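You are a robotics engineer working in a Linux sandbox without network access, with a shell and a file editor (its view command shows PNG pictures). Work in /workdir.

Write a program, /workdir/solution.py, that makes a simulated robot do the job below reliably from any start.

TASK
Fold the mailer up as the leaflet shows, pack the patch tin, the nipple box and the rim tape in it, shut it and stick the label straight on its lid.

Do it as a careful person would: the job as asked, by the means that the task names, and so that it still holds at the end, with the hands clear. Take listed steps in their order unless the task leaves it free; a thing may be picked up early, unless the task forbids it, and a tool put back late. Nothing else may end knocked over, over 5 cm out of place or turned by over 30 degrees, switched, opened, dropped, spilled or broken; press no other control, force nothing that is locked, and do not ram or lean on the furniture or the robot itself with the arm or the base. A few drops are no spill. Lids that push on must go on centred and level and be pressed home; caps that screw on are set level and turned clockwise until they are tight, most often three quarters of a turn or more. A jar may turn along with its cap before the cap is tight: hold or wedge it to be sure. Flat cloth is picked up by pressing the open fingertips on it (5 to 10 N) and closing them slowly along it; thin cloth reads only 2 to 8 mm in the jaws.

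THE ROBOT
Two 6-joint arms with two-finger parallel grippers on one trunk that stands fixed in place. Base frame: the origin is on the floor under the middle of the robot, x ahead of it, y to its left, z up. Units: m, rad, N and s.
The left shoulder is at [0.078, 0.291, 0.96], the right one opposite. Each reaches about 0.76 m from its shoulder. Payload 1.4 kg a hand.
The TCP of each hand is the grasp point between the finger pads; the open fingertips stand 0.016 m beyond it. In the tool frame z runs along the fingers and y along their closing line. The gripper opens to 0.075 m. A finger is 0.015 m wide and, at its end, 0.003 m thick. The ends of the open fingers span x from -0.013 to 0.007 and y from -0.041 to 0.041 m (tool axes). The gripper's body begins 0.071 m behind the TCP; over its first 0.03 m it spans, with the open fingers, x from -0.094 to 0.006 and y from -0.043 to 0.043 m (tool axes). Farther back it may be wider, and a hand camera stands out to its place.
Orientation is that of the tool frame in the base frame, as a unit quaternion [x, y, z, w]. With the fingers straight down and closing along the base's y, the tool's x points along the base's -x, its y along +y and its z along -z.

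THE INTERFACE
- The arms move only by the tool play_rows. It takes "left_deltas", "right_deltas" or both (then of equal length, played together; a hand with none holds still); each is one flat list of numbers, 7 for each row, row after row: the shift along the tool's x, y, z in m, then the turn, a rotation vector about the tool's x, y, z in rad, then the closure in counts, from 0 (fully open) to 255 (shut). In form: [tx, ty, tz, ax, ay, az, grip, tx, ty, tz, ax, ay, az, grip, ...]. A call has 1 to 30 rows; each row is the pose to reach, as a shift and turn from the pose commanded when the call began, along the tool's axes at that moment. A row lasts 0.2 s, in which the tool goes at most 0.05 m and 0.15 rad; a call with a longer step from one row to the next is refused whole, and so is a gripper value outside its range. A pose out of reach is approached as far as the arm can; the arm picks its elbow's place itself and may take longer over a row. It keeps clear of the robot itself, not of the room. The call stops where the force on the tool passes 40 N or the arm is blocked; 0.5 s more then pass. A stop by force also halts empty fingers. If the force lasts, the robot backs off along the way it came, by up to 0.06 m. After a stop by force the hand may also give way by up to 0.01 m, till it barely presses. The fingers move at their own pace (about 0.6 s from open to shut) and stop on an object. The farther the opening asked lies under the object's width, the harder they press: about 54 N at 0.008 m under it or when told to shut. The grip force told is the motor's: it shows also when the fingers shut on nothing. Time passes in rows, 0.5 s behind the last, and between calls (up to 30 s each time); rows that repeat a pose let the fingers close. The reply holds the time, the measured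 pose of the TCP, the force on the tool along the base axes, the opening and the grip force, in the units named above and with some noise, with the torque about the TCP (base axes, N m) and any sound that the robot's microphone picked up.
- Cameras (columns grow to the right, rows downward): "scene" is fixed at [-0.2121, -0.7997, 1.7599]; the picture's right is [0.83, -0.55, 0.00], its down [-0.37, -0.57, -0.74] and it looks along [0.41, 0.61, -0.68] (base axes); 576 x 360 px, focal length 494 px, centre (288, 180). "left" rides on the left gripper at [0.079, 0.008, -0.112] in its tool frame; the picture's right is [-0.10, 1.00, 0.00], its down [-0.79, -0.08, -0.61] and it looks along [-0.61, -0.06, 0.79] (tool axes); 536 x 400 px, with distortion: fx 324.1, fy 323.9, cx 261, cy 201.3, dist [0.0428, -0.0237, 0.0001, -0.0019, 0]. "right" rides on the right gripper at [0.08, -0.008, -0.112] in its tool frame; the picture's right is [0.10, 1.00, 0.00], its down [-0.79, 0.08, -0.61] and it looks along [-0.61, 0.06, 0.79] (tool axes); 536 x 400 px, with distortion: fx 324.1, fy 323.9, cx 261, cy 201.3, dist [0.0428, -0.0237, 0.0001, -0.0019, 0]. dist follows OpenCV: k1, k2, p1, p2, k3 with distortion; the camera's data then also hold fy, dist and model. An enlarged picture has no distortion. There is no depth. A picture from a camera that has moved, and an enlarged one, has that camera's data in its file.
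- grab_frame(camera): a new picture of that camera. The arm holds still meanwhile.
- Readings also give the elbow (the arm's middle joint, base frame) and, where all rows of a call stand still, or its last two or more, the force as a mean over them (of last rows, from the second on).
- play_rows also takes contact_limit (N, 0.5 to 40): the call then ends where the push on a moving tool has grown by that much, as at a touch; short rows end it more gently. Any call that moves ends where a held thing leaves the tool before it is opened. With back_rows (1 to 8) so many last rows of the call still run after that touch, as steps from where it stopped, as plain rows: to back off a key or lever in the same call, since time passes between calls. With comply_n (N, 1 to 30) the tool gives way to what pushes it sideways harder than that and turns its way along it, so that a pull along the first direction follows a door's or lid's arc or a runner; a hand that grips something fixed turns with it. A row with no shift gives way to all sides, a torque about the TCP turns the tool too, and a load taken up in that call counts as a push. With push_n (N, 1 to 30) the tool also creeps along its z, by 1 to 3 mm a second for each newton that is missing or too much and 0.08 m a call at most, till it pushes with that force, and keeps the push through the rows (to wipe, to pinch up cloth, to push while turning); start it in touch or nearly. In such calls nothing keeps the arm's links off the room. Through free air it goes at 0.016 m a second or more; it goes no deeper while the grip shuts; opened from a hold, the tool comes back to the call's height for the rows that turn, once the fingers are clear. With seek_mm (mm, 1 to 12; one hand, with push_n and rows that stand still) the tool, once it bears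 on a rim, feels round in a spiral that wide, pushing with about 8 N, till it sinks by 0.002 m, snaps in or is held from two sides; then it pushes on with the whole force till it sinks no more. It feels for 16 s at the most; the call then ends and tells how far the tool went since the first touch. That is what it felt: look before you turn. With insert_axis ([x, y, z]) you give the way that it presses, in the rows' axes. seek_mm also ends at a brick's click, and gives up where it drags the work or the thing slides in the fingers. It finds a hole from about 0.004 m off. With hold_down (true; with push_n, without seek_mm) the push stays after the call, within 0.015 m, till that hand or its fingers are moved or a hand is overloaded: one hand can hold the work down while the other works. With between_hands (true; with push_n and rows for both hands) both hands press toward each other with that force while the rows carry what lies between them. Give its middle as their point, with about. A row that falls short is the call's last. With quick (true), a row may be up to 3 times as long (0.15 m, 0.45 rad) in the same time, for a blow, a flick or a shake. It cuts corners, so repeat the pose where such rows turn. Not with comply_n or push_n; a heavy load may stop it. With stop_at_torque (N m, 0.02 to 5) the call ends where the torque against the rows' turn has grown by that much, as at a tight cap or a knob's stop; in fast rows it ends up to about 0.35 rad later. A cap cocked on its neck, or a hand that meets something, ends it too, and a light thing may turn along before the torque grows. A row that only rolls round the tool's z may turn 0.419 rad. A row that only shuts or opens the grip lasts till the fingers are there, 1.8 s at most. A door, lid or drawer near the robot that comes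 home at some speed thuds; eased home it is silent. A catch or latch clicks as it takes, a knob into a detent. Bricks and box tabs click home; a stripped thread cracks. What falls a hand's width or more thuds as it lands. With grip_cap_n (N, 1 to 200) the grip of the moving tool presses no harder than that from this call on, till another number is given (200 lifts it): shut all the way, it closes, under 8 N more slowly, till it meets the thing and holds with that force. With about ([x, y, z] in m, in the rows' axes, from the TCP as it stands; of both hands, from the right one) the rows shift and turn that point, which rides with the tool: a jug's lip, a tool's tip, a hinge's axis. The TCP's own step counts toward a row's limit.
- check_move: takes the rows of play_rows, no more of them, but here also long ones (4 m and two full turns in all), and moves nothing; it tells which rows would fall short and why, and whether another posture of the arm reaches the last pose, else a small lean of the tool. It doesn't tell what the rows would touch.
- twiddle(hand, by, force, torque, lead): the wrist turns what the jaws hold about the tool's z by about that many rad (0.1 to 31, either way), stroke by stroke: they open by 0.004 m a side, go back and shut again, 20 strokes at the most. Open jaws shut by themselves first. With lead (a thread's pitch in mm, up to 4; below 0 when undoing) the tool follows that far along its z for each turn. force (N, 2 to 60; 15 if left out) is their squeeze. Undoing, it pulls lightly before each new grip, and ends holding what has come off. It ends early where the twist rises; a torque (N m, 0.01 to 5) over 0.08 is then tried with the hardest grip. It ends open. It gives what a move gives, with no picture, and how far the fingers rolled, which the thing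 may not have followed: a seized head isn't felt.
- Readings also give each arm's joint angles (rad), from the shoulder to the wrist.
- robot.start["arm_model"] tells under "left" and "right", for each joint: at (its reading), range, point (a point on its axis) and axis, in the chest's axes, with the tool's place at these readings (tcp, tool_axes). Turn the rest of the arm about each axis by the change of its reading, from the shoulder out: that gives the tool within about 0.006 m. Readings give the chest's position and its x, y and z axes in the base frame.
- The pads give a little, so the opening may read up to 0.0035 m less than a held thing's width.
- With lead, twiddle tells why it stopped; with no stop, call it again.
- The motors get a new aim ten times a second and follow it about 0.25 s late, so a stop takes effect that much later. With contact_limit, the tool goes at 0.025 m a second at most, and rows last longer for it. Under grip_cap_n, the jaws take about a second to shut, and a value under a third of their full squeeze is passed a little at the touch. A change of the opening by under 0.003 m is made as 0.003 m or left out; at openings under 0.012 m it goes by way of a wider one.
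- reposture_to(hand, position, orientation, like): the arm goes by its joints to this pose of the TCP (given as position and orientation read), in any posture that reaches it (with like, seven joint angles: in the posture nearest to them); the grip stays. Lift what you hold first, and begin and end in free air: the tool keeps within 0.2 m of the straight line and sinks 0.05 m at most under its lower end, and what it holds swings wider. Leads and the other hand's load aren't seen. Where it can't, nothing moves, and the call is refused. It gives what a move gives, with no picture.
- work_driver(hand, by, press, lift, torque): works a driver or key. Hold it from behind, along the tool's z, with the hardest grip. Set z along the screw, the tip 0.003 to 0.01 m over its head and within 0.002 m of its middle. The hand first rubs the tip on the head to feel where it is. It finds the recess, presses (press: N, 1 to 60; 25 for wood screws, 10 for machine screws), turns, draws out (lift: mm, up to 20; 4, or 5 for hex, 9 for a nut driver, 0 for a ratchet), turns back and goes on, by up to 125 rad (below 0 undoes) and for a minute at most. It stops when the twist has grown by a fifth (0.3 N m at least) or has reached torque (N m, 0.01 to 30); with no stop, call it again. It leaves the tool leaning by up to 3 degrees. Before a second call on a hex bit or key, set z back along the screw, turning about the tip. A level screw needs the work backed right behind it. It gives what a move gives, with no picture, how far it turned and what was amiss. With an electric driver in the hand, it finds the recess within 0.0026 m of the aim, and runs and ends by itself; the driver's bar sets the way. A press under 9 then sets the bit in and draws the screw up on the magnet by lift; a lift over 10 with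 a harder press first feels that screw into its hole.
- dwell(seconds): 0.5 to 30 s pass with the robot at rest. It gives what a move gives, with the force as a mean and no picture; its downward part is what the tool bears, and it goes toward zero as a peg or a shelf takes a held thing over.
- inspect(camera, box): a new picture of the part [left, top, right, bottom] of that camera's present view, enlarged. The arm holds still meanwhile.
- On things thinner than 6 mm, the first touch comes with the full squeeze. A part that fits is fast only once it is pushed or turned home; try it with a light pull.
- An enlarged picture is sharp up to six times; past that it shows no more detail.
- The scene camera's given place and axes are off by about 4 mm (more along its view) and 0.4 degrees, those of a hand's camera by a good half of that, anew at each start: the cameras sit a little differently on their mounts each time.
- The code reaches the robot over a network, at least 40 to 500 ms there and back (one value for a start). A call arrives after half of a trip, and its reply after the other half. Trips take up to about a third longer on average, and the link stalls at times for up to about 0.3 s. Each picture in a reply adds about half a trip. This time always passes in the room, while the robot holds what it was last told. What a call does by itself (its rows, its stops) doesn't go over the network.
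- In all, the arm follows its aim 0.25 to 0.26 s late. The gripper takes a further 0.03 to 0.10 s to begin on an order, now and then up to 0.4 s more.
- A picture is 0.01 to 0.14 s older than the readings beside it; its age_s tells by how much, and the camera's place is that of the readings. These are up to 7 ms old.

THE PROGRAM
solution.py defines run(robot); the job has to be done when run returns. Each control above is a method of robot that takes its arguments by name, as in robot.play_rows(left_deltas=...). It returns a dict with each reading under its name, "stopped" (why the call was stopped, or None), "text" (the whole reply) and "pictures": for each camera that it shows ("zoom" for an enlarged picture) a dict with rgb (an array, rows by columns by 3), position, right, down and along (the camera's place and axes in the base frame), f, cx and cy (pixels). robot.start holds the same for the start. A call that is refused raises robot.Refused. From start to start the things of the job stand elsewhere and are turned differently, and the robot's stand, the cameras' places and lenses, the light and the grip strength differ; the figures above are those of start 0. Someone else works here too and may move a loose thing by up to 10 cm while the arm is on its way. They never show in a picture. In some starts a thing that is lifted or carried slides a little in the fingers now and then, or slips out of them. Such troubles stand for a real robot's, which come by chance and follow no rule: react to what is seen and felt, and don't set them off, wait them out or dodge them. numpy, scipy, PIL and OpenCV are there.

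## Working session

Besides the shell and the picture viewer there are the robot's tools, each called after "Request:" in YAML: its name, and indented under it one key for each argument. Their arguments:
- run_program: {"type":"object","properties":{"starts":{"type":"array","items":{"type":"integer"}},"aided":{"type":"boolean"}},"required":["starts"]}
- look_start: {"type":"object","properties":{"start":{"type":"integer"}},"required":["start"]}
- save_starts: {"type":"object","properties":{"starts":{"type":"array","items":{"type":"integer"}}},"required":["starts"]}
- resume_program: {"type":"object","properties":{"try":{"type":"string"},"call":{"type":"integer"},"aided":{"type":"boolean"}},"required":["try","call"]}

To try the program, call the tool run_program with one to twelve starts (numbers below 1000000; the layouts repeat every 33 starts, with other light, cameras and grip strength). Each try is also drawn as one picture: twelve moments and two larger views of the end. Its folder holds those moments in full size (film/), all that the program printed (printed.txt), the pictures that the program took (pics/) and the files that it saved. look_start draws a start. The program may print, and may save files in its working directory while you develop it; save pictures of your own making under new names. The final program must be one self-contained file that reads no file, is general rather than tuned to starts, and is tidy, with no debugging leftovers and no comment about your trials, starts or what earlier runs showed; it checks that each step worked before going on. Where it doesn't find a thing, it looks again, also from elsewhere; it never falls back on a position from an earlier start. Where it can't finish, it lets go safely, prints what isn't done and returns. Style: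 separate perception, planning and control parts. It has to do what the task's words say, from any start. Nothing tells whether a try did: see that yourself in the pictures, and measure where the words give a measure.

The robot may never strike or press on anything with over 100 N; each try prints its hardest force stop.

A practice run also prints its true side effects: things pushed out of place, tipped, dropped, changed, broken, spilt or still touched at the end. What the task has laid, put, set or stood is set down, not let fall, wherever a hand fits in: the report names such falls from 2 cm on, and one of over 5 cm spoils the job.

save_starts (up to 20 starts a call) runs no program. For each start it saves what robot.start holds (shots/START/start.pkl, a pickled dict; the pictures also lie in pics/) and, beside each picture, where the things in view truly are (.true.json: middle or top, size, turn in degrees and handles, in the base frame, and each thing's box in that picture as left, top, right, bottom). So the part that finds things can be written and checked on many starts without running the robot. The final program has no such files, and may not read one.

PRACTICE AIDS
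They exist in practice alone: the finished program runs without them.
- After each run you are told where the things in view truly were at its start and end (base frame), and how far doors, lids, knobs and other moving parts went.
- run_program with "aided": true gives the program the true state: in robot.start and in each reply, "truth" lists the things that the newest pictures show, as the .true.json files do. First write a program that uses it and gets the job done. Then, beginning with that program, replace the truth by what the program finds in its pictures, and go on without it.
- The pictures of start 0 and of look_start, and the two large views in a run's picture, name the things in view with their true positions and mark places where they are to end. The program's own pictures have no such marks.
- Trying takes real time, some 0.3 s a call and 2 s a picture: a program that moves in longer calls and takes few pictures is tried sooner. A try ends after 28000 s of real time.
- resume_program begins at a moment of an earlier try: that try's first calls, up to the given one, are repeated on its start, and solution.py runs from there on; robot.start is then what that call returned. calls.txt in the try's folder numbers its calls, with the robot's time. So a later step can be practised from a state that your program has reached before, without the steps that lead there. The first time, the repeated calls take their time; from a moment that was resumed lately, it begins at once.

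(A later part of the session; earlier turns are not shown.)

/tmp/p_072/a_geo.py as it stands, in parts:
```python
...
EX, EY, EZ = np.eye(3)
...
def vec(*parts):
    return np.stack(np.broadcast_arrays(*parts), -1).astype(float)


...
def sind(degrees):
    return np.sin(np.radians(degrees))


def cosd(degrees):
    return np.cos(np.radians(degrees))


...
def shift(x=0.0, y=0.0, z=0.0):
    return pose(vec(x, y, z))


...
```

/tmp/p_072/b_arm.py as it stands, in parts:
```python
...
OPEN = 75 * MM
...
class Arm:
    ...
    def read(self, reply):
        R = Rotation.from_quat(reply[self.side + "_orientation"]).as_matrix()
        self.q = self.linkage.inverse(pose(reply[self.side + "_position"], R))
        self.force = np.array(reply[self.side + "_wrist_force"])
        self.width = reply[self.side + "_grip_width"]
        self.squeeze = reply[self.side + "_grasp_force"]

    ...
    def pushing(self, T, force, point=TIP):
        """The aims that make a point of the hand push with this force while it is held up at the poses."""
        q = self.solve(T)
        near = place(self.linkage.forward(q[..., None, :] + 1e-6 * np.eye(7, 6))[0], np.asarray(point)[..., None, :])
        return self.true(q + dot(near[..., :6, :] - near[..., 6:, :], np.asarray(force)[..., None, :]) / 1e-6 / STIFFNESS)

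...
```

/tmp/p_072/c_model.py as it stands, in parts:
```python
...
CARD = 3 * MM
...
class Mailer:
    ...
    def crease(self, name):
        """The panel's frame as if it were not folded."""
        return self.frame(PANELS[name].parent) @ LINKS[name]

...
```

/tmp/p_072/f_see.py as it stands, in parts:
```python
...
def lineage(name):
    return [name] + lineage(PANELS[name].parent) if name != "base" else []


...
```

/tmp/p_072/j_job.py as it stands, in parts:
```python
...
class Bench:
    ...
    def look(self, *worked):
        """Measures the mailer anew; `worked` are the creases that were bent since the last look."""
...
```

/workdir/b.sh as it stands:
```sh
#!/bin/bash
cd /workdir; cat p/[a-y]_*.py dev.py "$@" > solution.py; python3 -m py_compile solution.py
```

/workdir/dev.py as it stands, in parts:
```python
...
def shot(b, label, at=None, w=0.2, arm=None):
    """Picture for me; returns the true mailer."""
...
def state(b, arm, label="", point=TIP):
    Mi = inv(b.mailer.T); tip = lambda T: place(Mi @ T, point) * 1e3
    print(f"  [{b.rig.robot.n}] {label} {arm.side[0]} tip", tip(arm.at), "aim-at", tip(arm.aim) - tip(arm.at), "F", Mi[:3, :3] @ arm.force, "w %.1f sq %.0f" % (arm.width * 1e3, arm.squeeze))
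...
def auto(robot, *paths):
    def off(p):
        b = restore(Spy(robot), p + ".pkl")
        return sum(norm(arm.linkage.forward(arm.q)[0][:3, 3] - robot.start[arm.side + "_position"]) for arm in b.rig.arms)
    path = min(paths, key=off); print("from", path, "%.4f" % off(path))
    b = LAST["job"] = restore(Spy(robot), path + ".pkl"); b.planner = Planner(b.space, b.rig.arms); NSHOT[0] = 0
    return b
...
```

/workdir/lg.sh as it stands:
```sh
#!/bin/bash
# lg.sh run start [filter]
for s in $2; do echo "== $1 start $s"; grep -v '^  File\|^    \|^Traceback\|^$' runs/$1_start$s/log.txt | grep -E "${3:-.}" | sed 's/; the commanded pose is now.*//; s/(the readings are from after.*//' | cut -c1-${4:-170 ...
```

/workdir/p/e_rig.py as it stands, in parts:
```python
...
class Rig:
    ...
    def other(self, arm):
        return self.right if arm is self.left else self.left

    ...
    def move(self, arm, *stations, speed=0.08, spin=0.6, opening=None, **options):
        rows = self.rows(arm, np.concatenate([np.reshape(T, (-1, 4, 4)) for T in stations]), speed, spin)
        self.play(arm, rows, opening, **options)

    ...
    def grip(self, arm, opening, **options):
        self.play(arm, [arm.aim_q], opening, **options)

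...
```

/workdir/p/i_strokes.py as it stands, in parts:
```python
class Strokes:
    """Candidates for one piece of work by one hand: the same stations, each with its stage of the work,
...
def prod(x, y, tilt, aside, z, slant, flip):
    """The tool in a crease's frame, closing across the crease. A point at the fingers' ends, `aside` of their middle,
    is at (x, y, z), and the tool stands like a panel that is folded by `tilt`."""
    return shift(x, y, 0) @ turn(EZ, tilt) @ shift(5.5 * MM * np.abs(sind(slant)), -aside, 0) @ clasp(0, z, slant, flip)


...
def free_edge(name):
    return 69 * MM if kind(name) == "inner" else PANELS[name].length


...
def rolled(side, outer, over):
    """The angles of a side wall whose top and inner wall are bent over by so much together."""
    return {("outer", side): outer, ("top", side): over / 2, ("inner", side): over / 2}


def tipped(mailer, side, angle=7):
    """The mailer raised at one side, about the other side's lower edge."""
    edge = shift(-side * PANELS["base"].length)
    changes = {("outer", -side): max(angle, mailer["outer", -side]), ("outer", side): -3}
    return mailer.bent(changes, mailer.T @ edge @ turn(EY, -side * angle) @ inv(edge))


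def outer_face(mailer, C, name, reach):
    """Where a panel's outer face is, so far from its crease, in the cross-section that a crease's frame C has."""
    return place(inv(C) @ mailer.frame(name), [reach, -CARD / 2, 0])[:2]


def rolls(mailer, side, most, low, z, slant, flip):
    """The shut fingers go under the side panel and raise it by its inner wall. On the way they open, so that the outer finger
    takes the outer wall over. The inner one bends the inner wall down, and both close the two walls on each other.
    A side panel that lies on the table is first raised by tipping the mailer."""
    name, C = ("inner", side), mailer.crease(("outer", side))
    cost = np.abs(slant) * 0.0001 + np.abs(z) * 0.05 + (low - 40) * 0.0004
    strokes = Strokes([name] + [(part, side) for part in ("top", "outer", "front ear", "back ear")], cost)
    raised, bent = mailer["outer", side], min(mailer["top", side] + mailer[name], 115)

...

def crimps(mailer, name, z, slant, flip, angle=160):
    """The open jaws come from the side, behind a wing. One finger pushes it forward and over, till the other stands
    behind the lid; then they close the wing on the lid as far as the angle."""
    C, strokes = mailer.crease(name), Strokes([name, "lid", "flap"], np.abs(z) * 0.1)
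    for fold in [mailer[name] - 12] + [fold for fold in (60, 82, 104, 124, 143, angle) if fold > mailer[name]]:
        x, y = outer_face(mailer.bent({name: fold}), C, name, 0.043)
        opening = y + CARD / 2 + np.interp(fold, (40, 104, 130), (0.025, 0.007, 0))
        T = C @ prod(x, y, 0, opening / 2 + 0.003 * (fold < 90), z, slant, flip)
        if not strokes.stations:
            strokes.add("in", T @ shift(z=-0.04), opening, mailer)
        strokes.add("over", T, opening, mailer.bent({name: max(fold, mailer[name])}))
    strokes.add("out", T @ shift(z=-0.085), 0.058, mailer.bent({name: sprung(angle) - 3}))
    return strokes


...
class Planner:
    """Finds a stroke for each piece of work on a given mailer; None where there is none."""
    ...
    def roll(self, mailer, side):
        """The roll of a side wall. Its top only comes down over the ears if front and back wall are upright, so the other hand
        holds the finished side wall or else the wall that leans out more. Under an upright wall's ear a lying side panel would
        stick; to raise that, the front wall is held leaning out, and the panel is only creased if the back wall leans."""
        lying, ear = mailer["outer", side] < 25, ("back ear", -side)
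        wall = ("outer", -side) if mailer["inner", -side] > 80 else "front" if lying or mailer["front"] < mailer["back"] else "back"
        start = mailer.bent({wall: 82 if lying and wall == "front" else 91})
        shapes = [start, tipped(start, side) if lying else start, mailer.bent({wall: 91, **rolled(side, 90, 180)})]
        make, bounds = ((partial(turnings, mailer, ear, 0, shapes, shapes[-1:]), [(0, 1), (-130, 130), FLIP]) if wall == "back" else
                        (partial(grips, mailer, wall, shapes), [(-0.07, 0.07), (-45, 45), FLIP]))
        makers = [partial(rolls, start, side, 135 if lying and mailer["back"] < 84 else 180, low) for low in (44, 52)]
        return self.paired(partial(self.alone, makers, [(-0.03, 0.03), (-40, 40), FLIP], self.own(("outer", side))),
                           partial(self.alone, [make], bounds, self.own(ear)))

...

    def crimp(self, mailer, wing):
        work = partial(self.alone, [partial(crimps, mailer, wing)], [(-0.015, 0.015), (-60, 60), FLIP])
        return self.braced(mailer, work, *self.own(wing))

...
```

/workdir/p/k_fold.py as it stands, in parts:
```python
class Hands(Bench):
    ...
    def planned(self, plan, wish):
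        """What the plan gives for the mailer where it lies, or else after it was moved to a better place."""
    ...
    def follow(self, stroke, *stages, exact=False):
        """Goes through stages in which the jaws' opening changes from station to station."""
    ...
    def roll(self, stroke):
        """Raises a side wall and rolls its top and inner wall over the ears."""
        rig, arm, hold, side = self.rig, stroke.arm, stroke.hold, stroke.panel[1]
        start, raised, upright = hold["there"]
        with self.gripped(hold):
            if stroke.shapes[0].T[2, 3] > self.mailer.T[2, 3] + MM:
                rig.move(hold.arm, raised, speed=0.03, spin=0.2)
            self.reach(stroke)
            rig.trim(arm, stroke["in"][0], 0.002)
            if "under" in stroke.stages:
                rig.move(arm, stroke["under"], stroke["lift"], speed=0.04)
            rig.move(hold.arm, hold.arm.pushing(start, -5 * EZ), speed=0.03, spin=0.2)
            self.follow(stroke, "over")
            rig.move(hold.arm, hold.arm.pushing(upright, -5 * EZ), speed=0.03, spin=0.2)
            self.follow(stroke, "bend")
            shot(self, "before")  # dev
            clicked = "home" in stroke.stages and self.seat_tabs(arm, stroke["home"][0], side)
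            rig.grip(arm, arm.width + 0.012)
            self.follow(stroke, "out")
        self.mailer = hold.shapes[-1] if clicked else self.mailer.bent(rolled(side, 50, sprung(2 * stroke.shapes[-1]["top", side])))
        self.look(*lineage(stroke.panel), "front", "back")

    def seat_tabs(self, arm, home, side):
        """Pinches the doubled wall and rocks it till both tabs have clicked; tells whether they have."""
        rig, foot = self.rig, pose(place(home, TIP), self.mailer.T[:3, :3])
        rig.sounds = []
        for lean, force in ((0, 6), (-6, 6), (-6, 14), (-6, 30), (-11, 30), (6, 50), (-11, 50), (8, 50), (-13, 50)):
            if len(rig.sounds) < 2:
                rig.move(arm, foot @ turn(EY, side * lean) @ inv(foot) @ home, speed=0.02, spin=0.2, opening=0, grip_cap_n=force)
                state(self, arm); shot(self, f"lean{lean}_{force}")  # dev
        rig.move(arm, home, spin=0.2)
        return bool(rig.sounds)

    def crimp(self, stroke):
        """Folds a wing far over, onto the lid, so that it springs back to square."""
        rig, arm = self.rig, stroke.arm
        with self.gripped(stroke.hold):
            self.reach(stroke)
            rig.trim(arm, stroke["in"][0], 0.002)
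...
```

```bash
cd /workdir && ./lg.sh 075 15 . 170
```

```text
== 075 start 15
from 072_start15/s30 0.0004
roll right iR [0.015, 3, 0.725] room 16 | left front [0.058, 10, 0.257] room 17 at 378.4,-0.1,0.0 
  [357] before: true front=90 back=69 feR=90 beR=91 oR=89 tR=55 iR=77 feL=80 beL=80 at 377.2,9.4,0.6 
[369] t=716 s2: at 377.7,4.4,0.5 front=87 back=71 lid=-3 feR=82 beR=78 oR=49 tR=33 iR=36 feL=85 beL=84 0.60 
roll right iR [0.021, 20, 0.724] room 11 | left beL [0.786, 39, -0.829] room 16 
  [389] before: true front=83 feR=89 beR=89 oR=89 tR=77 iR=80 feL=80 beL=83 at 376.8,7.1,2.3 
  [390]  r tip [ 79.9 -18.4  14.9] aim-at [ 4.  -2.7  0.3] F [-1.2  2.7  0.5] w 18.7 sq 6
  [391] lean0_6: true front=83 feR=89 beR=90 oR=89 tR=76 iR=95 feL=80 beL=83 at 377.1,7.3,2.5 
  [392]  r tip [ 82.9 -20.6  15.3] aim-at [ 0.9 -0.5 -0.1] F [ 2.9 -1.1  3.2] w 10.9 sq 12
  [393] lean-6_6: true front=83 feR=90 beR=90 oR=90 tR=69 iR=111 feL=80 beL=83 at 376.6,8.2,2.2 
  [394]  r tip [ 80.1 -20.3  15.9] aim-at [ 3.8 -0.8 -0.8] F [ 4.8 -2.9  6.2] w 9.7 sq 33
  [395] lean-6_14: true front=83 feR=90 beR=90 oR=90 tR=69 iR=111 feL=80 beL=84 at 377.2,10.9,2.1 
  [396]  r tip [ 79.9 -20.3  15.9] aim-at [ 4.  -0.8 -0.8] F [ 3.8 -2.7  5.6] w 9.7 sq 32
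  [397] lean-6_30: true front=83 feR=90 beR=90 oR=90 tR=68 iR=112 feL=80 beL=84 at 377.2,11.0,2.1 
  [398]  r tip [ 75.1 -20.5  17.3] aim-at [ 8.8 -0.6 -2.2] F [ 5.1 -2.3  9.1] w 12.1 sq 29
  [399] lean-11_30: true front=83 feR=90 beR=90 oR=90 tR=74 iR=107 feL=80 beL=87 at 378.2,17.2,1.7 
  [400]  r tip [ 86.8 -21.7  15.3] aim-at [-2.9  0.5 -0.1] F [-7.4  1.2  6.4] w 9.4 sq 48
  [401] lean6_50: true front=83 feR=90 beR=90 oR=90 tR=66 iR=114 feL=80 beL=83 at 376.3,3.5,0.8 
  [402]  r tip [ 71.2 -20.2  18.7] aim-at [12.7 -0.9 -3.6] F [11.  -8.2 14.3] w 9.7 sq 51
  [403] lean-11_50: true front=83 feR=90 beR=90 oR=90 tR=73 iR=107 feL=80 beL=88 at 378.9,20.6,1.5 
  [404]  r tip [ 89.8 -21.5  15.3] aim-at [-6.   0.3 -0.2] F [-9.7  2.8  4.8] w 9.7 sq 50
  [405] lean8_50: true front=83 feR=90 beR=90 oR=90 tR=66 iR=114 feL=80 beL=82 at 377.2,-0.1,0.4 
  [406]  r tip [ 70.6 -19.9  19.5] aim-at [13.3 -1.2 -4.3] F [11.8 -8.  17.5] w 11.3 sq 56
  [407] lean-13_50: true front=83 feR=90 beR=90 oR=90 tR=76 iR=105 feL=80 beL=89 oL=2 at 379.1,21.8,1.6 
[420] t=794 s13: at 385.7,2.0,4.8 front=83 back=83 feR=82 beR=75 oR=50 tR=55 iR=56 feL=86 beL=85 0.64 WRONG iR=67 tR=43
roll right iR [0.023, 20, 0.117] room 13 | left beL [0.787, 35, -1] room 14 
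  [441] before: true front=82 back=90 feR=89 beR=89 oR=89 tR=60 iR=96 feL=80 beL=86 at 383.8,5.6,5.2 
  [442]  r tip [ 83.  -22.5  15. ] aim-at [ 0.8 -1.2  0.2] F [-0.3 -2.4  0.3] w 9.0 sq 33
  [443] lean0_6: true front=82 back=90 feR=90 beR=90 oR=90 tR=67 iR=113 feL=80 beL=85 at 384.9,5.8,5.9 
  [444]  r tip [ 81.3 -23.4  16.9] aim-at [ 2.6 -0.2 -1.7] F [ 5.2 -3.3  4.6] w 9.4 sq 35
  [445] lean-6_6: true front=82 back=90 feR=90 beR=90 oR=90 tR=71 iR=109 feL=80 beL=86 at 385.0,6.5,5.8 
  [446]  r tip [ 81.2 -23.4  16.9] aim-at [ 2.7 -0.2 -1.7] F [ 4.7 -2.4  4. ] w 9.4 sq 35
  [447] lean-6_14: true front=82 back=90 feR=90 beR=90 oR=90 tR=71 iR=109 feL=80 beL=86 at 385.0,6.5,5.8 
  [448]  r tip [ 81.2 -23.4  16.9] aim-at [ 2.7 -0.2 -1.7] F [ 4. -2.  4.] w 9.4 sq 35
  [449] lean-6_30: true front=82 back=90 feR=90 beR=90 oR=90 tR=71 iR=109 feL=80 beL=86 at 385.0,6.6,5.8 
  [450]  r tip [ 77.4 -23.5  17.9] aim-at [ 6.5 -0.1 -2.7] F [ 5.6 -1.4  9.7] w 11.7 sq 31
  [451] lean-11_30: true front=82 feR=90 beR=90 oR=90 tR=74 iR=106 feL=80 beL=88 at 385.1,12.1,5.4 
  [452]  r tip [ 88.7 -24.4  15.3] aim-at [-4.8  0.8 -0.1] F [-8.4  3.8  5.2] w 9.4 sq 46
  [453] lean6_50: true front=82 back=90 feR=90 beR=90 oR=90 tR=63 iR=117 feL=80 beL=84 at 384.6,-0.7,5.2 
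  [454]  r tip [ 73.  -23.4  18.4] aim-at [10.8 -0.2 -3.2] F [13.4 -4.5 15.2] w 9.7 sq 49
  [455] lean-11_50: true front=82 feR=90 beR=90 oR=90 tR=70 iR=110 feL=80 beL=89 at 385.4,15.4,5.2 
  [456]  r tip [ 91.1 -23.7  15.3] aim-at [-7.3  0.  -0.2] F [-10.2   5.1   4.4] w 9.4 sq 48
  [457] lean8_50: true front=82 feR=90 beR=90 oR=90 tR=62 iR=117 feL=80 beL=83 at 384.9,-3.3,4.7 
  [458]  r tip [ 70.1 -22.4  19.3] aim-at [13.7 -1.2 -4.1] F [12.5 -5.9 16.8] w 10.5 sq 54
  [459] lean-13_50: true front=82 feR=90 beR=90 oR=90 tR=72 iR=108 feL=80 beL=90 oL=2 at 386.1,19.3,5.5 
[472] t=874 s24: at 392.3,0.5,9.2 front=81 back=82 feR=74 beR=72 oR=51 tR=56 iR=57 feL=86 beL=85 tL=3 0.63 WRONG tR=43 iR=70 feR=80 beR=80
roll right iR [0.022, 13, 0.336] room 14 | left front [0.035, 45, 0.885] room 14 
  [493] before: true front=91 back=82 feR=90 beR=89 oR=89 tR=60 iR=98 feL=80 beL=81 at 392.1,1.6,9.3 
  [494]  r tip [ 82.8 -20.6  14.5] aim-at [ 1.1 -1.6 -0. ] F [-2.1  3.9  0.7] w 15.6 sq 0
  [495] lean0_6: true front=91 back=82 feR=90 beR=90 oR=90 tR=65 iR=112 feL=80 beL=81 at 391.9,1.6,9.3 
  [496]  r tip [ 83.6 -20.9  15.9] aim-at [ 0.3 -1.2 -1.4] F [ 7.5 -1.6  2.9] w 9.4 sq 36
  [497] lean-6_6: true front=91 back=82 feR=90 beR=90 oR=90 tR=69 iR=111 feL=80 beL=81 at 392.5,2.5,9.9 
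  [498]  r tip [ 83.4 -20.9  16. ] aim-at [ 0.4 -1.2 -1.5] F [ 5.7 -1.5  2.8] w 9.4 sq 35
  [499] lean-6_14: true front=91 back=82 feR=90 beR=90 oR=90 tR=69 iR=111 feL=80 beL=81 at 392.5,2.5,9.9 
  [500]  r tip [ 83.4 -20.9  16. ] aim-at [ 0.4 -1.2 -1.5] F [ 6.6 -0.6  3.1] w 9.4 sq 35
  [501] lean-6_30: true front=91 back=82 feR=90 beR=90 oR=90 tR=69 iR=111 feL=80 beL=81 at 392.5,2.5,9.9 
  [502]  r tip [ 83.7 -19.9  18. ] aim-at [ 0.1 -2.3 -3.5] F [11.7  0.3  9. ] w 12.9 sq 30
  [503] lean-11_30: true front=91 back=82 feR=90 beR=90 oR=90 tR=72 iR=108 feL=80 beL=81 at 393.2,3.7,10.3 
  [504]  r tip [ 87.8 -21.1  15.1] aim-at [-4.  -1.1 -0.6] F [-6.3  2.3  2.4] w 9.0 sq 50
  [505] lean6_50: true front=91 back=82 feR=90 beR=90 oR=90 tR=60 iR=120 feL=80 beL=81 at 393.7,-1.0,8.6 
  [506]  r tip [ 82.2 -20.   20. ] aim-at [ 1.6 -2.2 -5.5] F [14.9  0.8 13.9] w 10.9 sq 56
  [507] lean-11_50: true front=91 back=82 feR=90 beR=90 oR=90 tR=70 iR=110 feL=80 beL=81 oL=2 at 393.4,4.1,10.5 
  [508]  r tip [ 89.3 -21.1  15. ] aim-at [-5.5 -1.1 -0.5] F [-4.7 -0.2  4.5] w 9.0 sq 51
  [509] lean8_50: true front=91 back=82 feR=90 beR=90 oR=90 tR=60 iR=119 feL=80 beL=81 at 394.4,-2.9,8.1 
  [510]  r tip [ 82.4 -20.   20.6] aim-at [ 1.5 -2.2 -6.1] F [17.9 -4.1 15.7] w 12.9 sq 56
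  [511] lean-13_50: true front=91 back=82 feR=90 beR=90 oR=90 tR=75 iR=105 feL=80 beL=81 oL=3 at 392.7,5.3,11.0 
[524] t=953 s35: at 395.0,0.4,9.8 front=84 back=82 feR=74 beR=72 oR=51 tR=56 iR=56 feL=86 beL=85 tL=3 0.67 WRONG tR=42 iR=71 feR=83 beR=79
roll right iR [0.023, 21, 0.19] room 13 | left beL [0.793, 37, -0.75] room 15 
  [540] stopped: stopped in row 2 (right hand): the held thing left the tool
  [544] before: true front=86 feR=89 beR=89 oR=88 tR=55 iR=100 feL=80 beL=85 at 393.4,5.6,10.1 
  [545]  r tip [ 80.  -20.8  15.7] aim-at [ 3.9 -2.2 -0.5] F [ 0.8 -0.8  0.8] w 18.7 sq 0
  [546] lean0_6: true front=86 feR=90 beR=90 oR=90 tR=60 iR=114 feL=80 beL=84 at 395.5,4.0,11.4 
  [547]  r tip [ 80.  -23.2  16.3] aim-at [ 3.8  0.1 -1.1] F [ 4.3 -3.   3.8] w 9.4 sq 27
  [548] lean-6_6: true front=85 feR=90 beR=90 oR=90 tR=68 iR=112 feL=80 beL=85 at 395.0,6.5,10.6 
  [549]  r tip [ 80.  -23.2  16.4] aim-at [ 3.8  0.1 -1.2] F [ 2.8 -1.8  3.3] w 9.4 sq 27
  [550] lean-6_14: true front=85 feR=90 beR=90 oR=90 tR=68 iR=112 feL=80 beL=85 at 395.0,6.5,10.6 
  [551]  r tip [ 80.  -23.2  16.4] aim-at [ 3.8  0.1 -1.2] F [ 2.8 -1.4  4. ] w 9.4 sq 27
  [552] lean-6_30: true front=85 feR=90 beR=90 oR=90 tR=68 iR=112 feL=80 beL=85 at 395.0,6.5,10.6 
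  [553]  r tip [ 74.6 -22.7  17.2] aim-at [ 9.2 -0.3 -2. ] F [ 5.2 -0.1  8.9] w 11.3 sq 30
  [554] lean-11_30: true front=85 feR=90 beR=90 oR=90 tR=72 iR=108 feL=80 beL=88 at 395.2,13.1,10.5 
  [555]  r tip [ 87.8 -23.2  15.7] aim-at [-4.   0.2 -0.5] F [-6.   0.5  3.7] w 9.0 sq 56
  [556] lean6_50: true front=85 feR=90 beR=90 oR=90 tR=61 iR=119 feL=80 beL=84 at 395.9,-0.8,10.0 
  [557]  r tip [ 71.  -23.4  18.5] aim-at [12.9  0.4 -3.3] F [ 9.9 -5.  11.7] w 9.4 sq 56
  [558] lean-11_50: true front=85 feR=90 beR=90 oR=90 tR=68 iR=112 feL=80 beL=89 at 394.7,16.0,10.2 
  [559]  r tip [ 89.4 -23.3  15.8] aim-at [-5.5  0.2 -0.6] F [-7.6  2.9  4.8] w 9.0 sq 56
  [560] lean8_50: true front=85 feR=90 beR=90 oR=90 tR=60 iR=119 feL=80 beL=84 at 397.4,-2.7,9.1 
  [561]  r tip [ 68.3 -22.2  18.8] aim-at [15.5 -0.8 -3.6] F [11.9 -8.5 17.2] w 9.7 sq 56
  [562] lean-13_50: true front=85 feR=90 beR=90 oR=90 tR=68 iR=112 feL=80 beL=90 at 395.5,19.9,10.4 
[575] t=1031 s46: at 410.7,-3.6,14.7 front=83 back=82 feR=78 beR=73 oR=49 tR=55 iR=57 feL=87 beL=85 0.65 WRONG tR=38 iR=71 beR=79 feL=80
roll right iR [0.022, 22, 0.297] room 13 | left beL [0.792, 38, -0.85] room 16 
  [596] stopped: stopped in row 1 (right hand): the held thing left the tool
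  [599] before: true front=83 feR=89 beR=90 oR=89 tR=48 iR=111 feL=80 beL=84 at 414.9,6.8,18.0 
  [600]  r tip [ 82.5 -21.3  14.7] aim-at [ 1.3 -1.2  0.6] F [ 1.4 -1.3  0.6] w 12.1 sq 3
  [601] lean0_6: true front=81 feR=90 beR=90 oR=90 tR=58 iR=120 feL=80 beL=83 at 415.9,4.1,18.7 
  [602]  r tip [ 80.3 -24.1  14.5] aim-at [3.5 1.7 0.9] F [ 3.1 -2.7  1.9] w 10.5 sq 10
  [603] lean-6_6: true front=81 feR=90 beR=90 oR=90 tR=61 iR=119 feL=80 beL=84 at 414.2,5.9,17.8 
  [604]  r tip [ 80.1 -24.1  14.5] aim-at [3.7 1.7 0.9] F [ 2.9 -3.   2.7] w 10.5 sq 11
  [605] lean-6_14: true front=81 feR=90 beR=90 oR=90 tR=61 iR=119 feL=80 beL=84 at 414.2,5.9,17.8 
  [606]  r tip [ 78.2 -24.3  14.6] aim-at [5.6 1.9 0.8] F [ 3.8 -6.   3.4] w 9.7 sq 26
  [607] lean-6_30: true front=81 feR=90 beR=90 oR=90 tR=60 iR=119 feL=80 beL=84 at 414.2,7.6,17.8 
  [608]  r tip [ 71.3 -23.6  15.6] aim-at [12.5  1.1 -0.3] F [ 5.9 -4.   8.1] w 10.9 sq 28
  [609] lean-11_30: true front=81 feR=90 beR=90 oR=90 tR=63 iR=117 feL=80 beL=87 at 413.9,15.5,17.4 
  [610]  r tip [ 86.1 -24.2  14.8] aim-at [-2.3  1.7  0.5] F [-8.   4.9  2.7] w 9.0 sq 56
  [611] lean6_50: true front=81 feR=90 beR=90 oR=90 tR=58 iR=121 feL=80 beL=84 at 416.7,0.1,16.3 
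  [612]  r tip [ 69.  -25.5  15.8] aim-at [14.9  3.  -0.5] F [ 9.9 -5.7 11.7] w 9.4 sq 56
  [613] lean-11_50: true front=81 feR=90 beR=90 oR=90 tR=65 iR=115 feL=80 beL=88 at 412.9,16.3,16.8 
  [614]  r tip [ 87.3 -23.8  14.4] aim-at [-3.5  1.4  0.9] F [-8.1  2.4  5.9] w 9.0 sq 56
  [615] lean8_50: true front=81 feR=90 beR=90 oR=90 tR=59 iR=121 feL=80 beL=84 at 418.0,-1.0,16.0 
  [616]  r tip [ 65.7 -24.5  16.1] aim-at [18.2  2.1 -0.7] F [11.5 -7.1 15.5] w 9.7 sq 56
  [617] lean-13_50: true front=81 feR=90 beR=90 oR=90 tR=66 iR=114 feL=80 beL=89 at 413.0,20.4,16.8 
[630] t=1115 s57: at 432.0,-2.7,20.9 front=80 back=80 lid=-10 flap=3 feR=80 beR=76 wR=3 oR=49 tR=52 iR=58 feL=85 beL=77 0.65 WRONG iR=73
<run_path>.Trouble: a side wall does not click home
```

```bash
cd /workdir; for r in 045 046 047 048 049; do for f in runs/${r}_start*/; do echo "== $f"; cat $f/log.txt $f/printed.txt 2>/dev/null | grep -E 'tR=|tL=|heard' | sed 's/feL=.*oL/oL/; s/feL=.*//; s/feR=90 beR=90//' | tail -14 | cut -c1-120; done; done
```

```text
== runs/045_start15/
lead left front [0.245, 22, 0.026] room 21 at 390.0,0.0,0.0 front=79 back=75 lid=-2 flap=-1 feR=81 beR=77 
== runs/046_start15/
  [286] over: true back=91 feR=81 oR=46 tR=29 iR=8 
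  [288] over: true back=91 feR=84 oR=64 tR=27 iR=6 
  [290] over: true back=91 feR=88 oR=81 tR=23 iR=4 
  [292] over: true back=91  oR=90 tR=32 iR=6 
  [294] over: true back=91  oR=90 tR=76 iR=10 
  [296] close: true front=83  oR=90 tR=84 iR=20 
  [298] close: true front=84  oR=90 tR=88 iR=38 
  [300] close: true front=84  oR=90 tR=90 iR=57 
  [302] close: true front=84  oR=90 tR=91 iR=72 
  [304] close: true front=84 feR=89 beR=90 oR=89 tR=91 iR=73 
  [306] shut: true front=84 feR=89 beR=90 oR=89 tR=91 iR=74 
  [308] shut: true front=84 feR=89 beR=90 oR=89 tR=90 iR=75 
  [310] open: true front=84 feR=89 beR=90 oR=89 tR=91 iR=74 
[319] t=665 s21: at 393.2,-1.1,1.7 front=85 back=83 feR=76 beR=7 oR=120 tR=98 iR=94 
== runs/047_start15/
lead left front [0.336, 40, 0.21] room 27 at 390.0,0.0,0.0 front=90 back=75 lid=-2 flap=-1 feR=81 beR=81 
  [292] shut: true front=84 feR=89 beR=90 oR=89 tR=90 iR=74 
  [293] holder: true front=84 feR=89 beR=90 oR=89 tR=90 iR=75 
  [295] eased: true front=84 feR=89 beR=90 oR=89 tR=90 iR=75 
  [299] gone: true front=84 feR=89 beR=90 oR=89 tR=89 iR=77 
== runs/048_start15/
lead left front [0.336, 40, 0.21] room 27 at 390.0,0.0,0.0 front=90 back=75 lid=-2 flap=-1 feR=81 beR=81 
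  [290] before: true front=84  oR=90 tR=91 iR=65 
  [292] shut: true front=84 feR=89 beR=90 oR=89 tR=76 iR=96 
  [294] shut: true front=84  oR=90 tR=78 iR=102 
  [296] shut: true front=84  oR=90 tR=78 iR=102 
  [298] lean: true front=84  oR=90 tR=76 iR=104 
  [299] TEXT heard: click, click
  [300] lean: true front=84  oR=90 tR=81 iR=100 
  [302] lean: true front=86  oR=90 tR=80 iR=100 
  [304] open: true front=87  oR=90 tR=80 iR=99 
  [306] out: true  oR=90 tR=80 iR=99 
  [310] gone: true front=88  oR=90 tR=80 iR=99 
== runs/049_start15/
[316] t=663 s1: at 392.5,1.4,1.2 front=86 back=91  oR=89 tR=65 iR=65 
lead left front [0.745, 12, 0.01] room 35 at 380.0,-120.0,0.0 front=90 back=88  oR=90 tR=80 iR=89 
  [321] led: true front=90 back=90 feR=90 oR=90 tR=80 iR=99 
[328] t=691 s3: at 381.0,-118.9,0.2 front=112 back=90  oR=88 tR=79 iR=89 
  [348] before: true  oR=90 tR=81 iR=100 oL=89 tL=89 iL=69 at 379.4,-125.8,0.1 
  [350] lean: true  oR=90 tR=81 iR=100 oL=90 tL=76 iL=105 at 379.3,-124.3,0.1 
  [352] lean: true  oR=90 tR=81 iR=100 oL=90 tL=79 iL=101 at 379.9,-124.5,-0.4 
  [354] lean: true  oR=90 tR=80 iR=100 oL=90 tL=74 iL=106 at 379.9,-116.6,1.4 
  [355] TEXT heard: click, click
  [356] lean: true  oR=90 tR=80 iR=100 oL=90 tL=80 iL=100 at 380.1,-125.2,-0.4 
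[367] t=759 s9: at 380.6,-117.1,0.8 front=87 back=91 feR=89 beR=90 oR=88 tR=79 iR=99 oL=88 tL=87 iL=89 0.59 
[371] t=764 s10: at 380.8,-117.3,0.6 front=88 back=92 flap=3 feR=89 beR=89 oR=89 tR=77 iR=101 oL=90 tL=63 iL=63 0.64 WRO
```

```bash
cd /workdir && python3 - <<'E'
s=open('p/i_strokes.py').read()
a=s.index('def rolls(mailer'); b=s.index('def crimps(')
new='''def rolls(mailer, side, whole, low, z, slant, flip):
    """The shut fingers go under the side panel and raise it by its inner wall. On the way they open, so that the outer finger
    takes the outer wall over. In a whole roll the inner one then bends the inner wall down, and both close the two walls on
    each other. A side panel that lies on the table is first raised by tipping the mailer."""
    name, C = ("inner", side), mailer.crease(("outer", side))
    cost = np.abs(slant) * 0.0001 + np.abs(z) * 0.05 + (low - 40) * 0.0004
    strokes = Strokes([name] + [(part, side) for part in ("top", "outer", "front ear", "back ear")], cost)
    raised, bent = mailer["outer", side], min(mailer["top", side] + mailer[name], 115)

    def add(stage, corner, tilt, opening, shape, thickness=0.0):
        strokes.add(stage, C @ prod(*corner, tilt, opening / 2 + thickness, z, slant, flip), opening, shape)

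    def face(shape, reach):
        return outer_face(shape, C, name, reach)

    def span(shape, corner, tilt):
        """The opening at which the outer finger meets the outer wall, if the wall is between the jaws."""
        wall = np.array([outer_face(shape, C, ("outer", side), reach) for reach in np.arange(0.074, 0, -0.002)]) - corner
        within = wall @ vec(cosd(tilt), sind(tilt)) > 0
        return (wall @ vec(sind(tilt), -cosd(tilt)))[within].max() if within.sum() > 4 else OPEN

    if raised < 25:
        start = tipped(mailer, side) if face(mailer, free_edge(name))[1] < 0.025 else mailer
        edge = face(start, free_edge(name))
        add("in", (edge[0] + 0.012, 0.008), 52, 0.0, start, 0.003)
        add("under", (edge[0] - 0.3 * edge[1] - 0.012, 0.008), 52, 0.0, start, 0.003)
    for outer, over in ((14, 8), (22, 20), (33, 32), (48, 40), (64, 46), (80, 56), (88, 76)):
        over = max(over, bent)
        shape, share = mailer.bent(rolled(side, outer, over)), np.interp(outer, (22, 48), (0, 1))
        tilt, way = 52 + share * (low - 52), max(outer + over, 62)
        corner = face(shape, free_edge(name)) - 0.036 * vec(cosd(way), sind(way))
        opening = min(0.07 * share, span(shape, corner, tilt))
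        if outer > min(raised, 80) - 13:
            if not strokes.stations:
                opening = min(0.07 * share, opening + 0.015)
                add("in", corner + 0.045 * vec(cosd(tilt), sind(tilt)), tilt, opening, mailer)
            add("lift" if outer < 20 else "over", corner, tilt, opening, shape, 0.003 * (way < 135))
    if not whole:
        for _, T, opening, shape in strokes.stations[-2:-6:-1]:
            strokes.add("out", T, opening, shape)
        strokes.add("out", T @ shift(z=-0.04), opening, mailer.bent(rolled(side, 50, 40)))
        return strokes
    for over, reach, tilt in ((95, 0.035, 54), (115, 0.037, 64), (135, 0.04, 72), (152, 0.044, 82), (165, 0.046, 89), (178, 0.05, 90)):
        shape = mailer.bent(rolled(side, 90, max(over, bent)))
        corner = face(shape, reach)
        add("bend" if over < 170 else "high", corner, tilt, (CARD / 2 - corner[0]) / sind(tilt), shape)
    add("home", face(shape, 0.064), 90, 0.011, shape)
    for height, opening in ((0.062, 0.05), (0.12, 0.07)):
        add("out", (-0.03, height), 90, opening, shape)
    return strokes


'''
s=s[:a]+new+s[b:]
s=s.replace('135 if lying and mailer["back"] < 84 else 180, low)','not lying or mailer["back"] > 84, low)')
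s=s.replace("and the panel is only creased if the back wall leans.","and the panel is only raised if the back wall leans.")
open('p/i_strokes.py','w').write(s)
s=open('p/k_fold.py').read()
a=s.index('            rig.move(hold.arm, hold.arm.pushing(upright, -5 * EZ)'); b=s.index('    def crimp(self')
new='''            rig.move(hold.arm, hold.arm.pushing(upright, -5 * EZ), speed=0.03, spin=0.2)
            self.follow(stroke, "bend")
            shot(self, "before")  # dev
            clicked = "home" in stroke.stages and self.seat_tabs(stroke)
            self.follow(stroke, "out")
        self.mailer = hold.shapes[-1] if clicked else self.mailer.bent(rolled(side, 50, 106 if "home" in stroke.stages else 40))
        self.look(*lineage(stroke.panel), "front", "back")

    def seat_tabs(self, stroke):
        """Pinches the doubled wall and rocks it till both tabs have clicked; tells whether they have."""
        rig, arm, (high,), (home,) = self.rig, stroke.arm, stroke["high"], stroke["home"]
        rig.sounds = []
        for width in (0.0105, 0.009, 0.008, 0.007, 0.006):
            rig.move(arm, high, speed=0.02, opening=0.014, grip_cap_n=200)
            rig.grip(arm, width)
            state(self, arm); shot(self, f"pinch{width}")  # dev
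            rig.move(arm, home, speed=0.015)
            state(self, arm); shot(self, f"slid{width}")  # dev
            if len(rig.sounds) > 1:
                break
            rig.grip(arm, 0.014)
        rig.grip(arm, 0.02)
        return bool(rig.sounds)

'''
s=s[:a]+new+s[b:]
open('p/k_fold.py','w').write(s)
E
cat > x/r1.py <<'E'

@guarded
def run(robot):
    b = auto(robot, "072_start0/s23", "072_start0/s26", "072_start15/s30", "072_start29/s23", "072_start10/s22")
    for _ in range(2):
        b.roll(b.planned(partial(Planner.roll, side=1), (0.38, 0.02)))
E
cat > rl.sh <<'E'
#!/bin/bash
./lg.sh $1 "$2" . 300 | sed -E 's/ (feL|beL|feR|beR|lid|flap)=-?[0-9]+//g; s/: true//; s/ room [0-9]+//g' | cut -c1-${3:-130}
E
chmod +x rl.sh; ./b.sh x/r1.py
```

```text
(no output)
```

Request:
resume_program:
  try: "072_start15"
  call: 335
  aided: true

```text
start 15: the program ran to its end; ended at 764 s after 61 calls; force stops 1, the hardest at 43 N; side effects: post box left back ear is still touched; post box right side is still touched; post box right inner is still touched; post box flap is still touched; picture: runs/076_start15/film.png
truly, at the start (base frame, m): mailer middle [0.409, -0.049, 0.731], turned -115.0 degrees; patch tin middle [0.408, -0.476, 0.742], turned -153.0 degrees; mailer inside top [0.413, -0.051, 0.733], turned -115.0 degrees; nipple box middle [0.379, -0.41, 0.742], turned -162.0 degrees; rim tape middle [0.354, -0.34, 0.742], turned -157.0 degrees; label middle [0.332, 0.328, 0.805], turned -93.0 degrees; blue nipple driver middle [0.412, 0.49, 0.796], turned -90.0 degrees; label feeder middle [0.369, 0.326, 0.767], turned -93.0 degrees; driver holder middle [0.41, 0.49, 0.753], turned -90.0 degrees; mailer right inner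 wall middle [0.323, -0.234, 0.731], turned to 0.0 degrees (shut 90.0, open 0.0); spares tray middle [0.38, -0.407, 0.736], turned -157.0 degrees; mailer right wall top middle [0.339, -0.199, 0.731], turned to 0.0 degrees (shut 90.0, open 0.0); plug rack middle [0.285, 0.53, 0.741], turned -90.0 degrees; mailer right outer wall middle [0.356, -0.163, 0.731], turned to -0.0 degrees (shut 90.0, open 0.0); mailer right back ear middle [0.446, -0.188, 0.731], turned to 0.0 degrees (shut 90.0, open 0.0); mailer right front ear middle [0.28, -0.11, 0.731], turned to -0.0 degrees (shut 90.0, open 0.0)
truly, at the end (base frame, m): mailer middle [0.379, 0.011, 0.731], turned -90.0 degrees; patch tin middle [0.408, -0.476, 0.742], turned -153.0 degrees; mailer inside top [0.383, 0.011, 0.733], turned -90.0 degrees; nipple box middle [0.379, -0.41, 0.742], turned -162.0 degrees; rim tape middle [0.354, -0.34, 0.742], turned -157.0 degrees; label middle [0.332, 0.328, 0.805], turned -93.0 degrees; mailer right front ear middle [0.344, -0.074, 0.769], turned to 89.4 degrees (shut 90.0, open 0.0); mailer left back ear middle [0.409, 0.098, 0.766], turned to 85.2 degrees (shut 90.0, open 0.0); mailer right inner wall middle [0.379, -0.063, 0.77], turned to 81.6 degrees (shut 90.0, open 0.0); mailer right outer wall middle [0.379, -0.078, 0.768], turned to 89.2 degrees (shut 90.0, open 0.0); mailer right wall top middle [0.379, -0.075, 0.805], turned to 85.4 degrees (shut 90.0, open 0.0); mailer right back ear middle [0.41, -0.074, 0.766], turned to 89.5 degrees (shut 90.0, open 0.0); mailer left front ear middle [0.343, 0.1, 0.769], turned to 80.3 degrees (shut 90.0, open 0.0); mailer left outer wall middle [0.378, 0.136, 0.732], turned to 0.2 degrees (shut 90.0, open 0.0); mailer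 left lid wing middle [0.434, 0.115, 0.859], turned to 0.3 degrees (shut 90.0, open 0.0); mailer front wall middle [0.318, 0.011, 0.767], turned to 83.9 degrees (shut 90.0, open 0.0)
truly, parts that move: mailer right inner wall turns from 90 (shut) to 0 (open) degrees: 0 at the start, -0.7 to 81.6 on the way, 81.6 at the end; mailer right wall top turns from 90 (shut) to 0 (open) degrees: 0 at the start, -0.9 to 89.8 on the way, 85.4 at the end; mailer right outer wall turns from 90 (shut) to 0 (open) degrees: -0 at the start, -2.1 to 91.8 on the way, 89.2 at the end; mailer right back ear turns from 90 (shut) to 0 (open) degrees: 0 at the start, 0 to 95.7 on the way, 89.5 at the end; mailer right front ear turns from 90 (shut) to 0 (open) degrees: -0 at the start, -0 to 102.5 on the way, 89.4 at the end; mailer left lid wing turns from 90 (shut) to 0 (open) degrees: 0.3 at the start, 0.3 to 0.3 on the way, 0.3 at the end; mailer left front ear turns from 90 (shut) to 0 (open) degrees: 80.5 at the start, 80.3 to 80.5 on the way, 80.3 at the end; mailer left back ear turns from 90 (shut) to 0 (open) degrees: 80.5 at the start, 80.4 to 85.2 on the way, 85.2 at the end
FAILED Trouble('stopped in row 5 (right hand): the force on the tool passed its limit at 43 N (the readings are from after the stop); the commanded pose is now the measured one')
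real 158 s, cpu 22 s
```

```bash
cd /workdir && ./rl.sh 076 15
```

```text
== 076 start 15
from 072_start15/s30 0.0004
roll right iR [0.009, 4, 0.843] | left front [0.061, 2, 0.668] at 378.4,-0.1,0.0 
  [354] before front=83 oR=85 tR=47 iR=4 at 382.9,15.9,2.0 
[369] t=718 s2: at 379.6,4.8,0.3 front=88 back=71 oR=43 tR=16 iR=15 0.65 WRONG iR=5
roll right iR [0.024, 17, 0.471] | left beL [0.783, 39, -0.734] 
  [392] before front=84 oR=90 tR=90 iR=74 at 376.1,10.6,0.4 
  [394]  r tip [ 76.4 -21.9  32.7] aim-at [ 7.6 -2.2 -7.8] F [ 3.2 -3.7 21.5] w 18.3 sq 44
  [395] pinch0.0105 front=84 oR=89 tR=88 iR=78 at 376.1,10.5,0.4 
  [396] stopped: stopped in row 5 (right hand): the force on the tool passed its limit at 43 N 
 "solution.py", line 2666, in run
<run_path>.Trouble: stopped in row 5 (right hand): the force on the tool passed its limit at 43 N 
```

```bash
cd /workdir && python3 - <<'E'
s=open('p/i_strokes.py').read()
s=s.replace("(135, 0.04, 72), (152, 0.044, 82), (165, 0.046, 89), (178, 0.05, 90)):","(135, 0.04, 72), (150, 0.047, 82), (158, 0.055, 89), (178, 0.049, 90)):")
s=s.replace('add("home", face(shape, 0.064), 90, 0.011, shape)','add("home", face(shape, 0.06), 90, 0.011, shape)')
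open('p/i_strokes.py','w').write(s)
s=open('p/k_fold.py').read()
s=s.replace("            rig.move(arm, home, speed=0.015)\n","            rig.move(arm, home, speed=0.015, contact_limit=22)\n")
open('p/k_fold.py','w').write(s)
E
cat > x/r1.py <<'E'

@guarded
def run(robot):
    b = auto(robot, "076_start15/s02")
    b.roll(b.planned(partial(Planner.roll, side=1), (0.38, 0.02)))
E
./b.sh x/r1.py
```

```text
(no output)
```

Request:
resume_program:
  try: "076_start15"
  call: 369
  aided: true

```text
start 15: the program ran to its end; ended at 788 s after 46 calls; force stops 0; side effects: none; picture: runs/077_start15/film.png
truly, at the start (base frame, m): mailer middle [0.409, -0.049, 0.731], turned -115.0 degrees; patch tin middle [0.408, -0.476, 0.742], turned -153.0 degrees; mailer inside top [0.413, -0.051, 0.733], turned -115.0 degrees; nipple box middle [0.379, -0.41, 0.742], turned -162.0 degrees; rim tape middle [0.354, -0.34, 0.742], turned -157.0 degrees; label middle [0.332, 0.328, 0.805], turned -93.0 degrees; blue nipple driver middle [0.412, 0.49, 0.796], turned -90.0 degrees; label feeder middle [0.369, 0.326, 0.767], turned -93.0 degrees; driver holder middle [0.41, 0.49, 0.753], turned -90.0 degrees; mailer right inner wall middle [0.323, -0.234, 0.731], turned to 0.0 degrees (shut 90.0, open 0.0); spares tray middle [0.38, -0.407, 0.736], turned -157.0 degrees; mailer right wall top middle [0.339, -0.199, 0.731], turned to 0.0 degrees (shut 90.0, open 0.0); plug rack middle [0.285, 0.53, 0.741], turned -90.0 degrees; mailer right outer wall middle [0.356, -0.163, 0.731], turned to -0.0 degrees (shut 90.0, open 0.0); mailer right back ear middle [0.446, -0.188, 0.731], turned to 0.0 degrees (shut 90.0, open 0.0); mailer right front ear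 middle [0.28, -0.11, 0.731], turned to -0.0 degrees (shut 90.0, open 0.0)
truly, at the end (base frame, m): mailer middle [0.397, -0.002, 0.731], turned -83.0 degrees; patch tin middle [0.408, -0.476, 0.742], turned -153.0 degrees; mailer inside top [0.401, -0.002, 0.733], turned -83.0 degrees; nipple box middle [0.379, -0.41, 0.742], turned -162.0 degrees; rim tape middle [0.354, -0.34, 0.742], turned -157.0 degrees; label middle [0.332, 0.328, 0.805], turned -93.0 degrees; mailer right lid wing middle [0.467, -0.099, 0.859], turned to 0.6 degrees (shut 90.0, open 0.0); mailer left lid wing middle [0.442, 0.108, 0.859], turned to 0.3 degrees (shut 90.0, open 0.0); mailer right wall top middle [0.407, -0.087, 0.805], turned to 80.3 degrees (shut 90.0, open 0.0); mailer tuck flap middle [0.455, 0.005, 0.947], turned to 0.0 degrees (shut 90.0, open 0.0); mailer right front ear middle [0.375, -0.09, 0.768], turned to 89.5 degrees (shut 90.0, open 0.0); mailer right outer wall middle [0.407, -0.09, 0.768], turned to 89.7 degrees (shut 90.0, open 0.0); mailer right inner wall middle [0.406, -0.083, 0.77], turned to 99.1 degrees (shut 90.0, open 0.0); mailer lid middle [0.455, 0.005, 0.859], turned to 0.5 degrees (shut 90.0, open 0.0); mailer left front ear middle [0.354, 0.083, 0.768], turned to 80.3 degrees (shut 90.0, open 0.0); mailer right back ear middle [0.438, -0.083, 0.767], turned to 89.5 degrees (shut 90.0, open 0.0)
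truly, parts that move: mailer right inner wall turns from 90 (shut) to 0 (open) degrees: 0 at the start, -0.7 to 102.9 on the way, 99.1 at the end; mailer right wall top turns from 90 (shut) to 0 (open) degrees: 0 at the start, -0.9 to 89.9 on the way, 80.3 at the end; mailer right outer wall turns from 90 (shut) to 0 (open) degrees: -0 at the start, -2.1 to 91.8 on the way, 89.7 at the end; mailer right back ear turns from 90 (shut) to 0 (open) degrees: 0 at the start, 0 to 95.7 on the way, 89.5 at the end; mailer right front ear turns from 90 (shut) to 0 (open) degrees: -0 at the start, -0 to 102.5 on the way, 89.5 at the end; mailer left lid wing turns from 90 (shut) to 0 (open) degrees: 0.3 at the start, 0.3 to 0.3 on the way, 0.3 at the end; mailer left front ear turns from 90 (shut) to 0 (open) degrees: 80.5 at the start, 80.3 to 80.5 on the way, 80.3 at the end; mailer left back ear turns from 90 (shut) to 0 (open) degrees: 80.5 at the start, 80 to 84.1 on the way, 80 at the end
real 105 s, cpu 14 s
```

```bash
cd /workdir && ./rl.sh 077 15
```

```text
== 077 start 15
from 076_start15/s02 0.0002
roll right iR [0.018, 22, 0.502] | left beL [0.783, 39, -0.734] 
  [392] before front=84 oR=90 tR=90 iR=66 at 377.4,9.3,1.8 
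  [394] stopped: stopped in row 1 (right hand): the held thing left the tool
  [394]  r tip [ 81.6 -16.4  26. ] aim-at [0. 0. 0.] F [-1.1  0.4 -0.7] w 10.9 sq 0
  [395] pinch0.0105 front=84 oR=90 tR=76 iR=103 at 377.9,9.2,1.5 
  [396]  r tip [ 82.9 -17.4  16.6] aim-at [ 0.5 -0.5 -1.3] F [-0.5  0.1  1.3] w 10.9 sq 0
  [397] slid0.0105 front=84 oR=90 tR=77 iR=102 at 377.7,8.7,1.8 
  [400]  r tip [ 84.  -17.8  25.7] aim-at [ 0.  -0.1  0.6] F [ 0.6 -1.5 -0.4] w 12.5 sq 2
  [401] pinch0.009 front=84 oR=90 tR=78 iR=102 at 377.4,7.7,1.9 
  [402] TEXT heard: click, click
  [402]  r tip [ 84.1 -18.4  16. ] aim-at [-0.7  0.5 -0.7] F [-1.4  1.5  1. ] w 8.6 sq 56
  [403] slid0.009 front=85 oR=90 tR=80 iR=100 at 377.6,7.2,2.2 
[415] t=787 s6: at 398.1,-2.4,6.3 front=86 back=90 oR=89 tR=70 iR=70 oL=3 iL=-5 0.70 WRONG tR=80 iR=99
```

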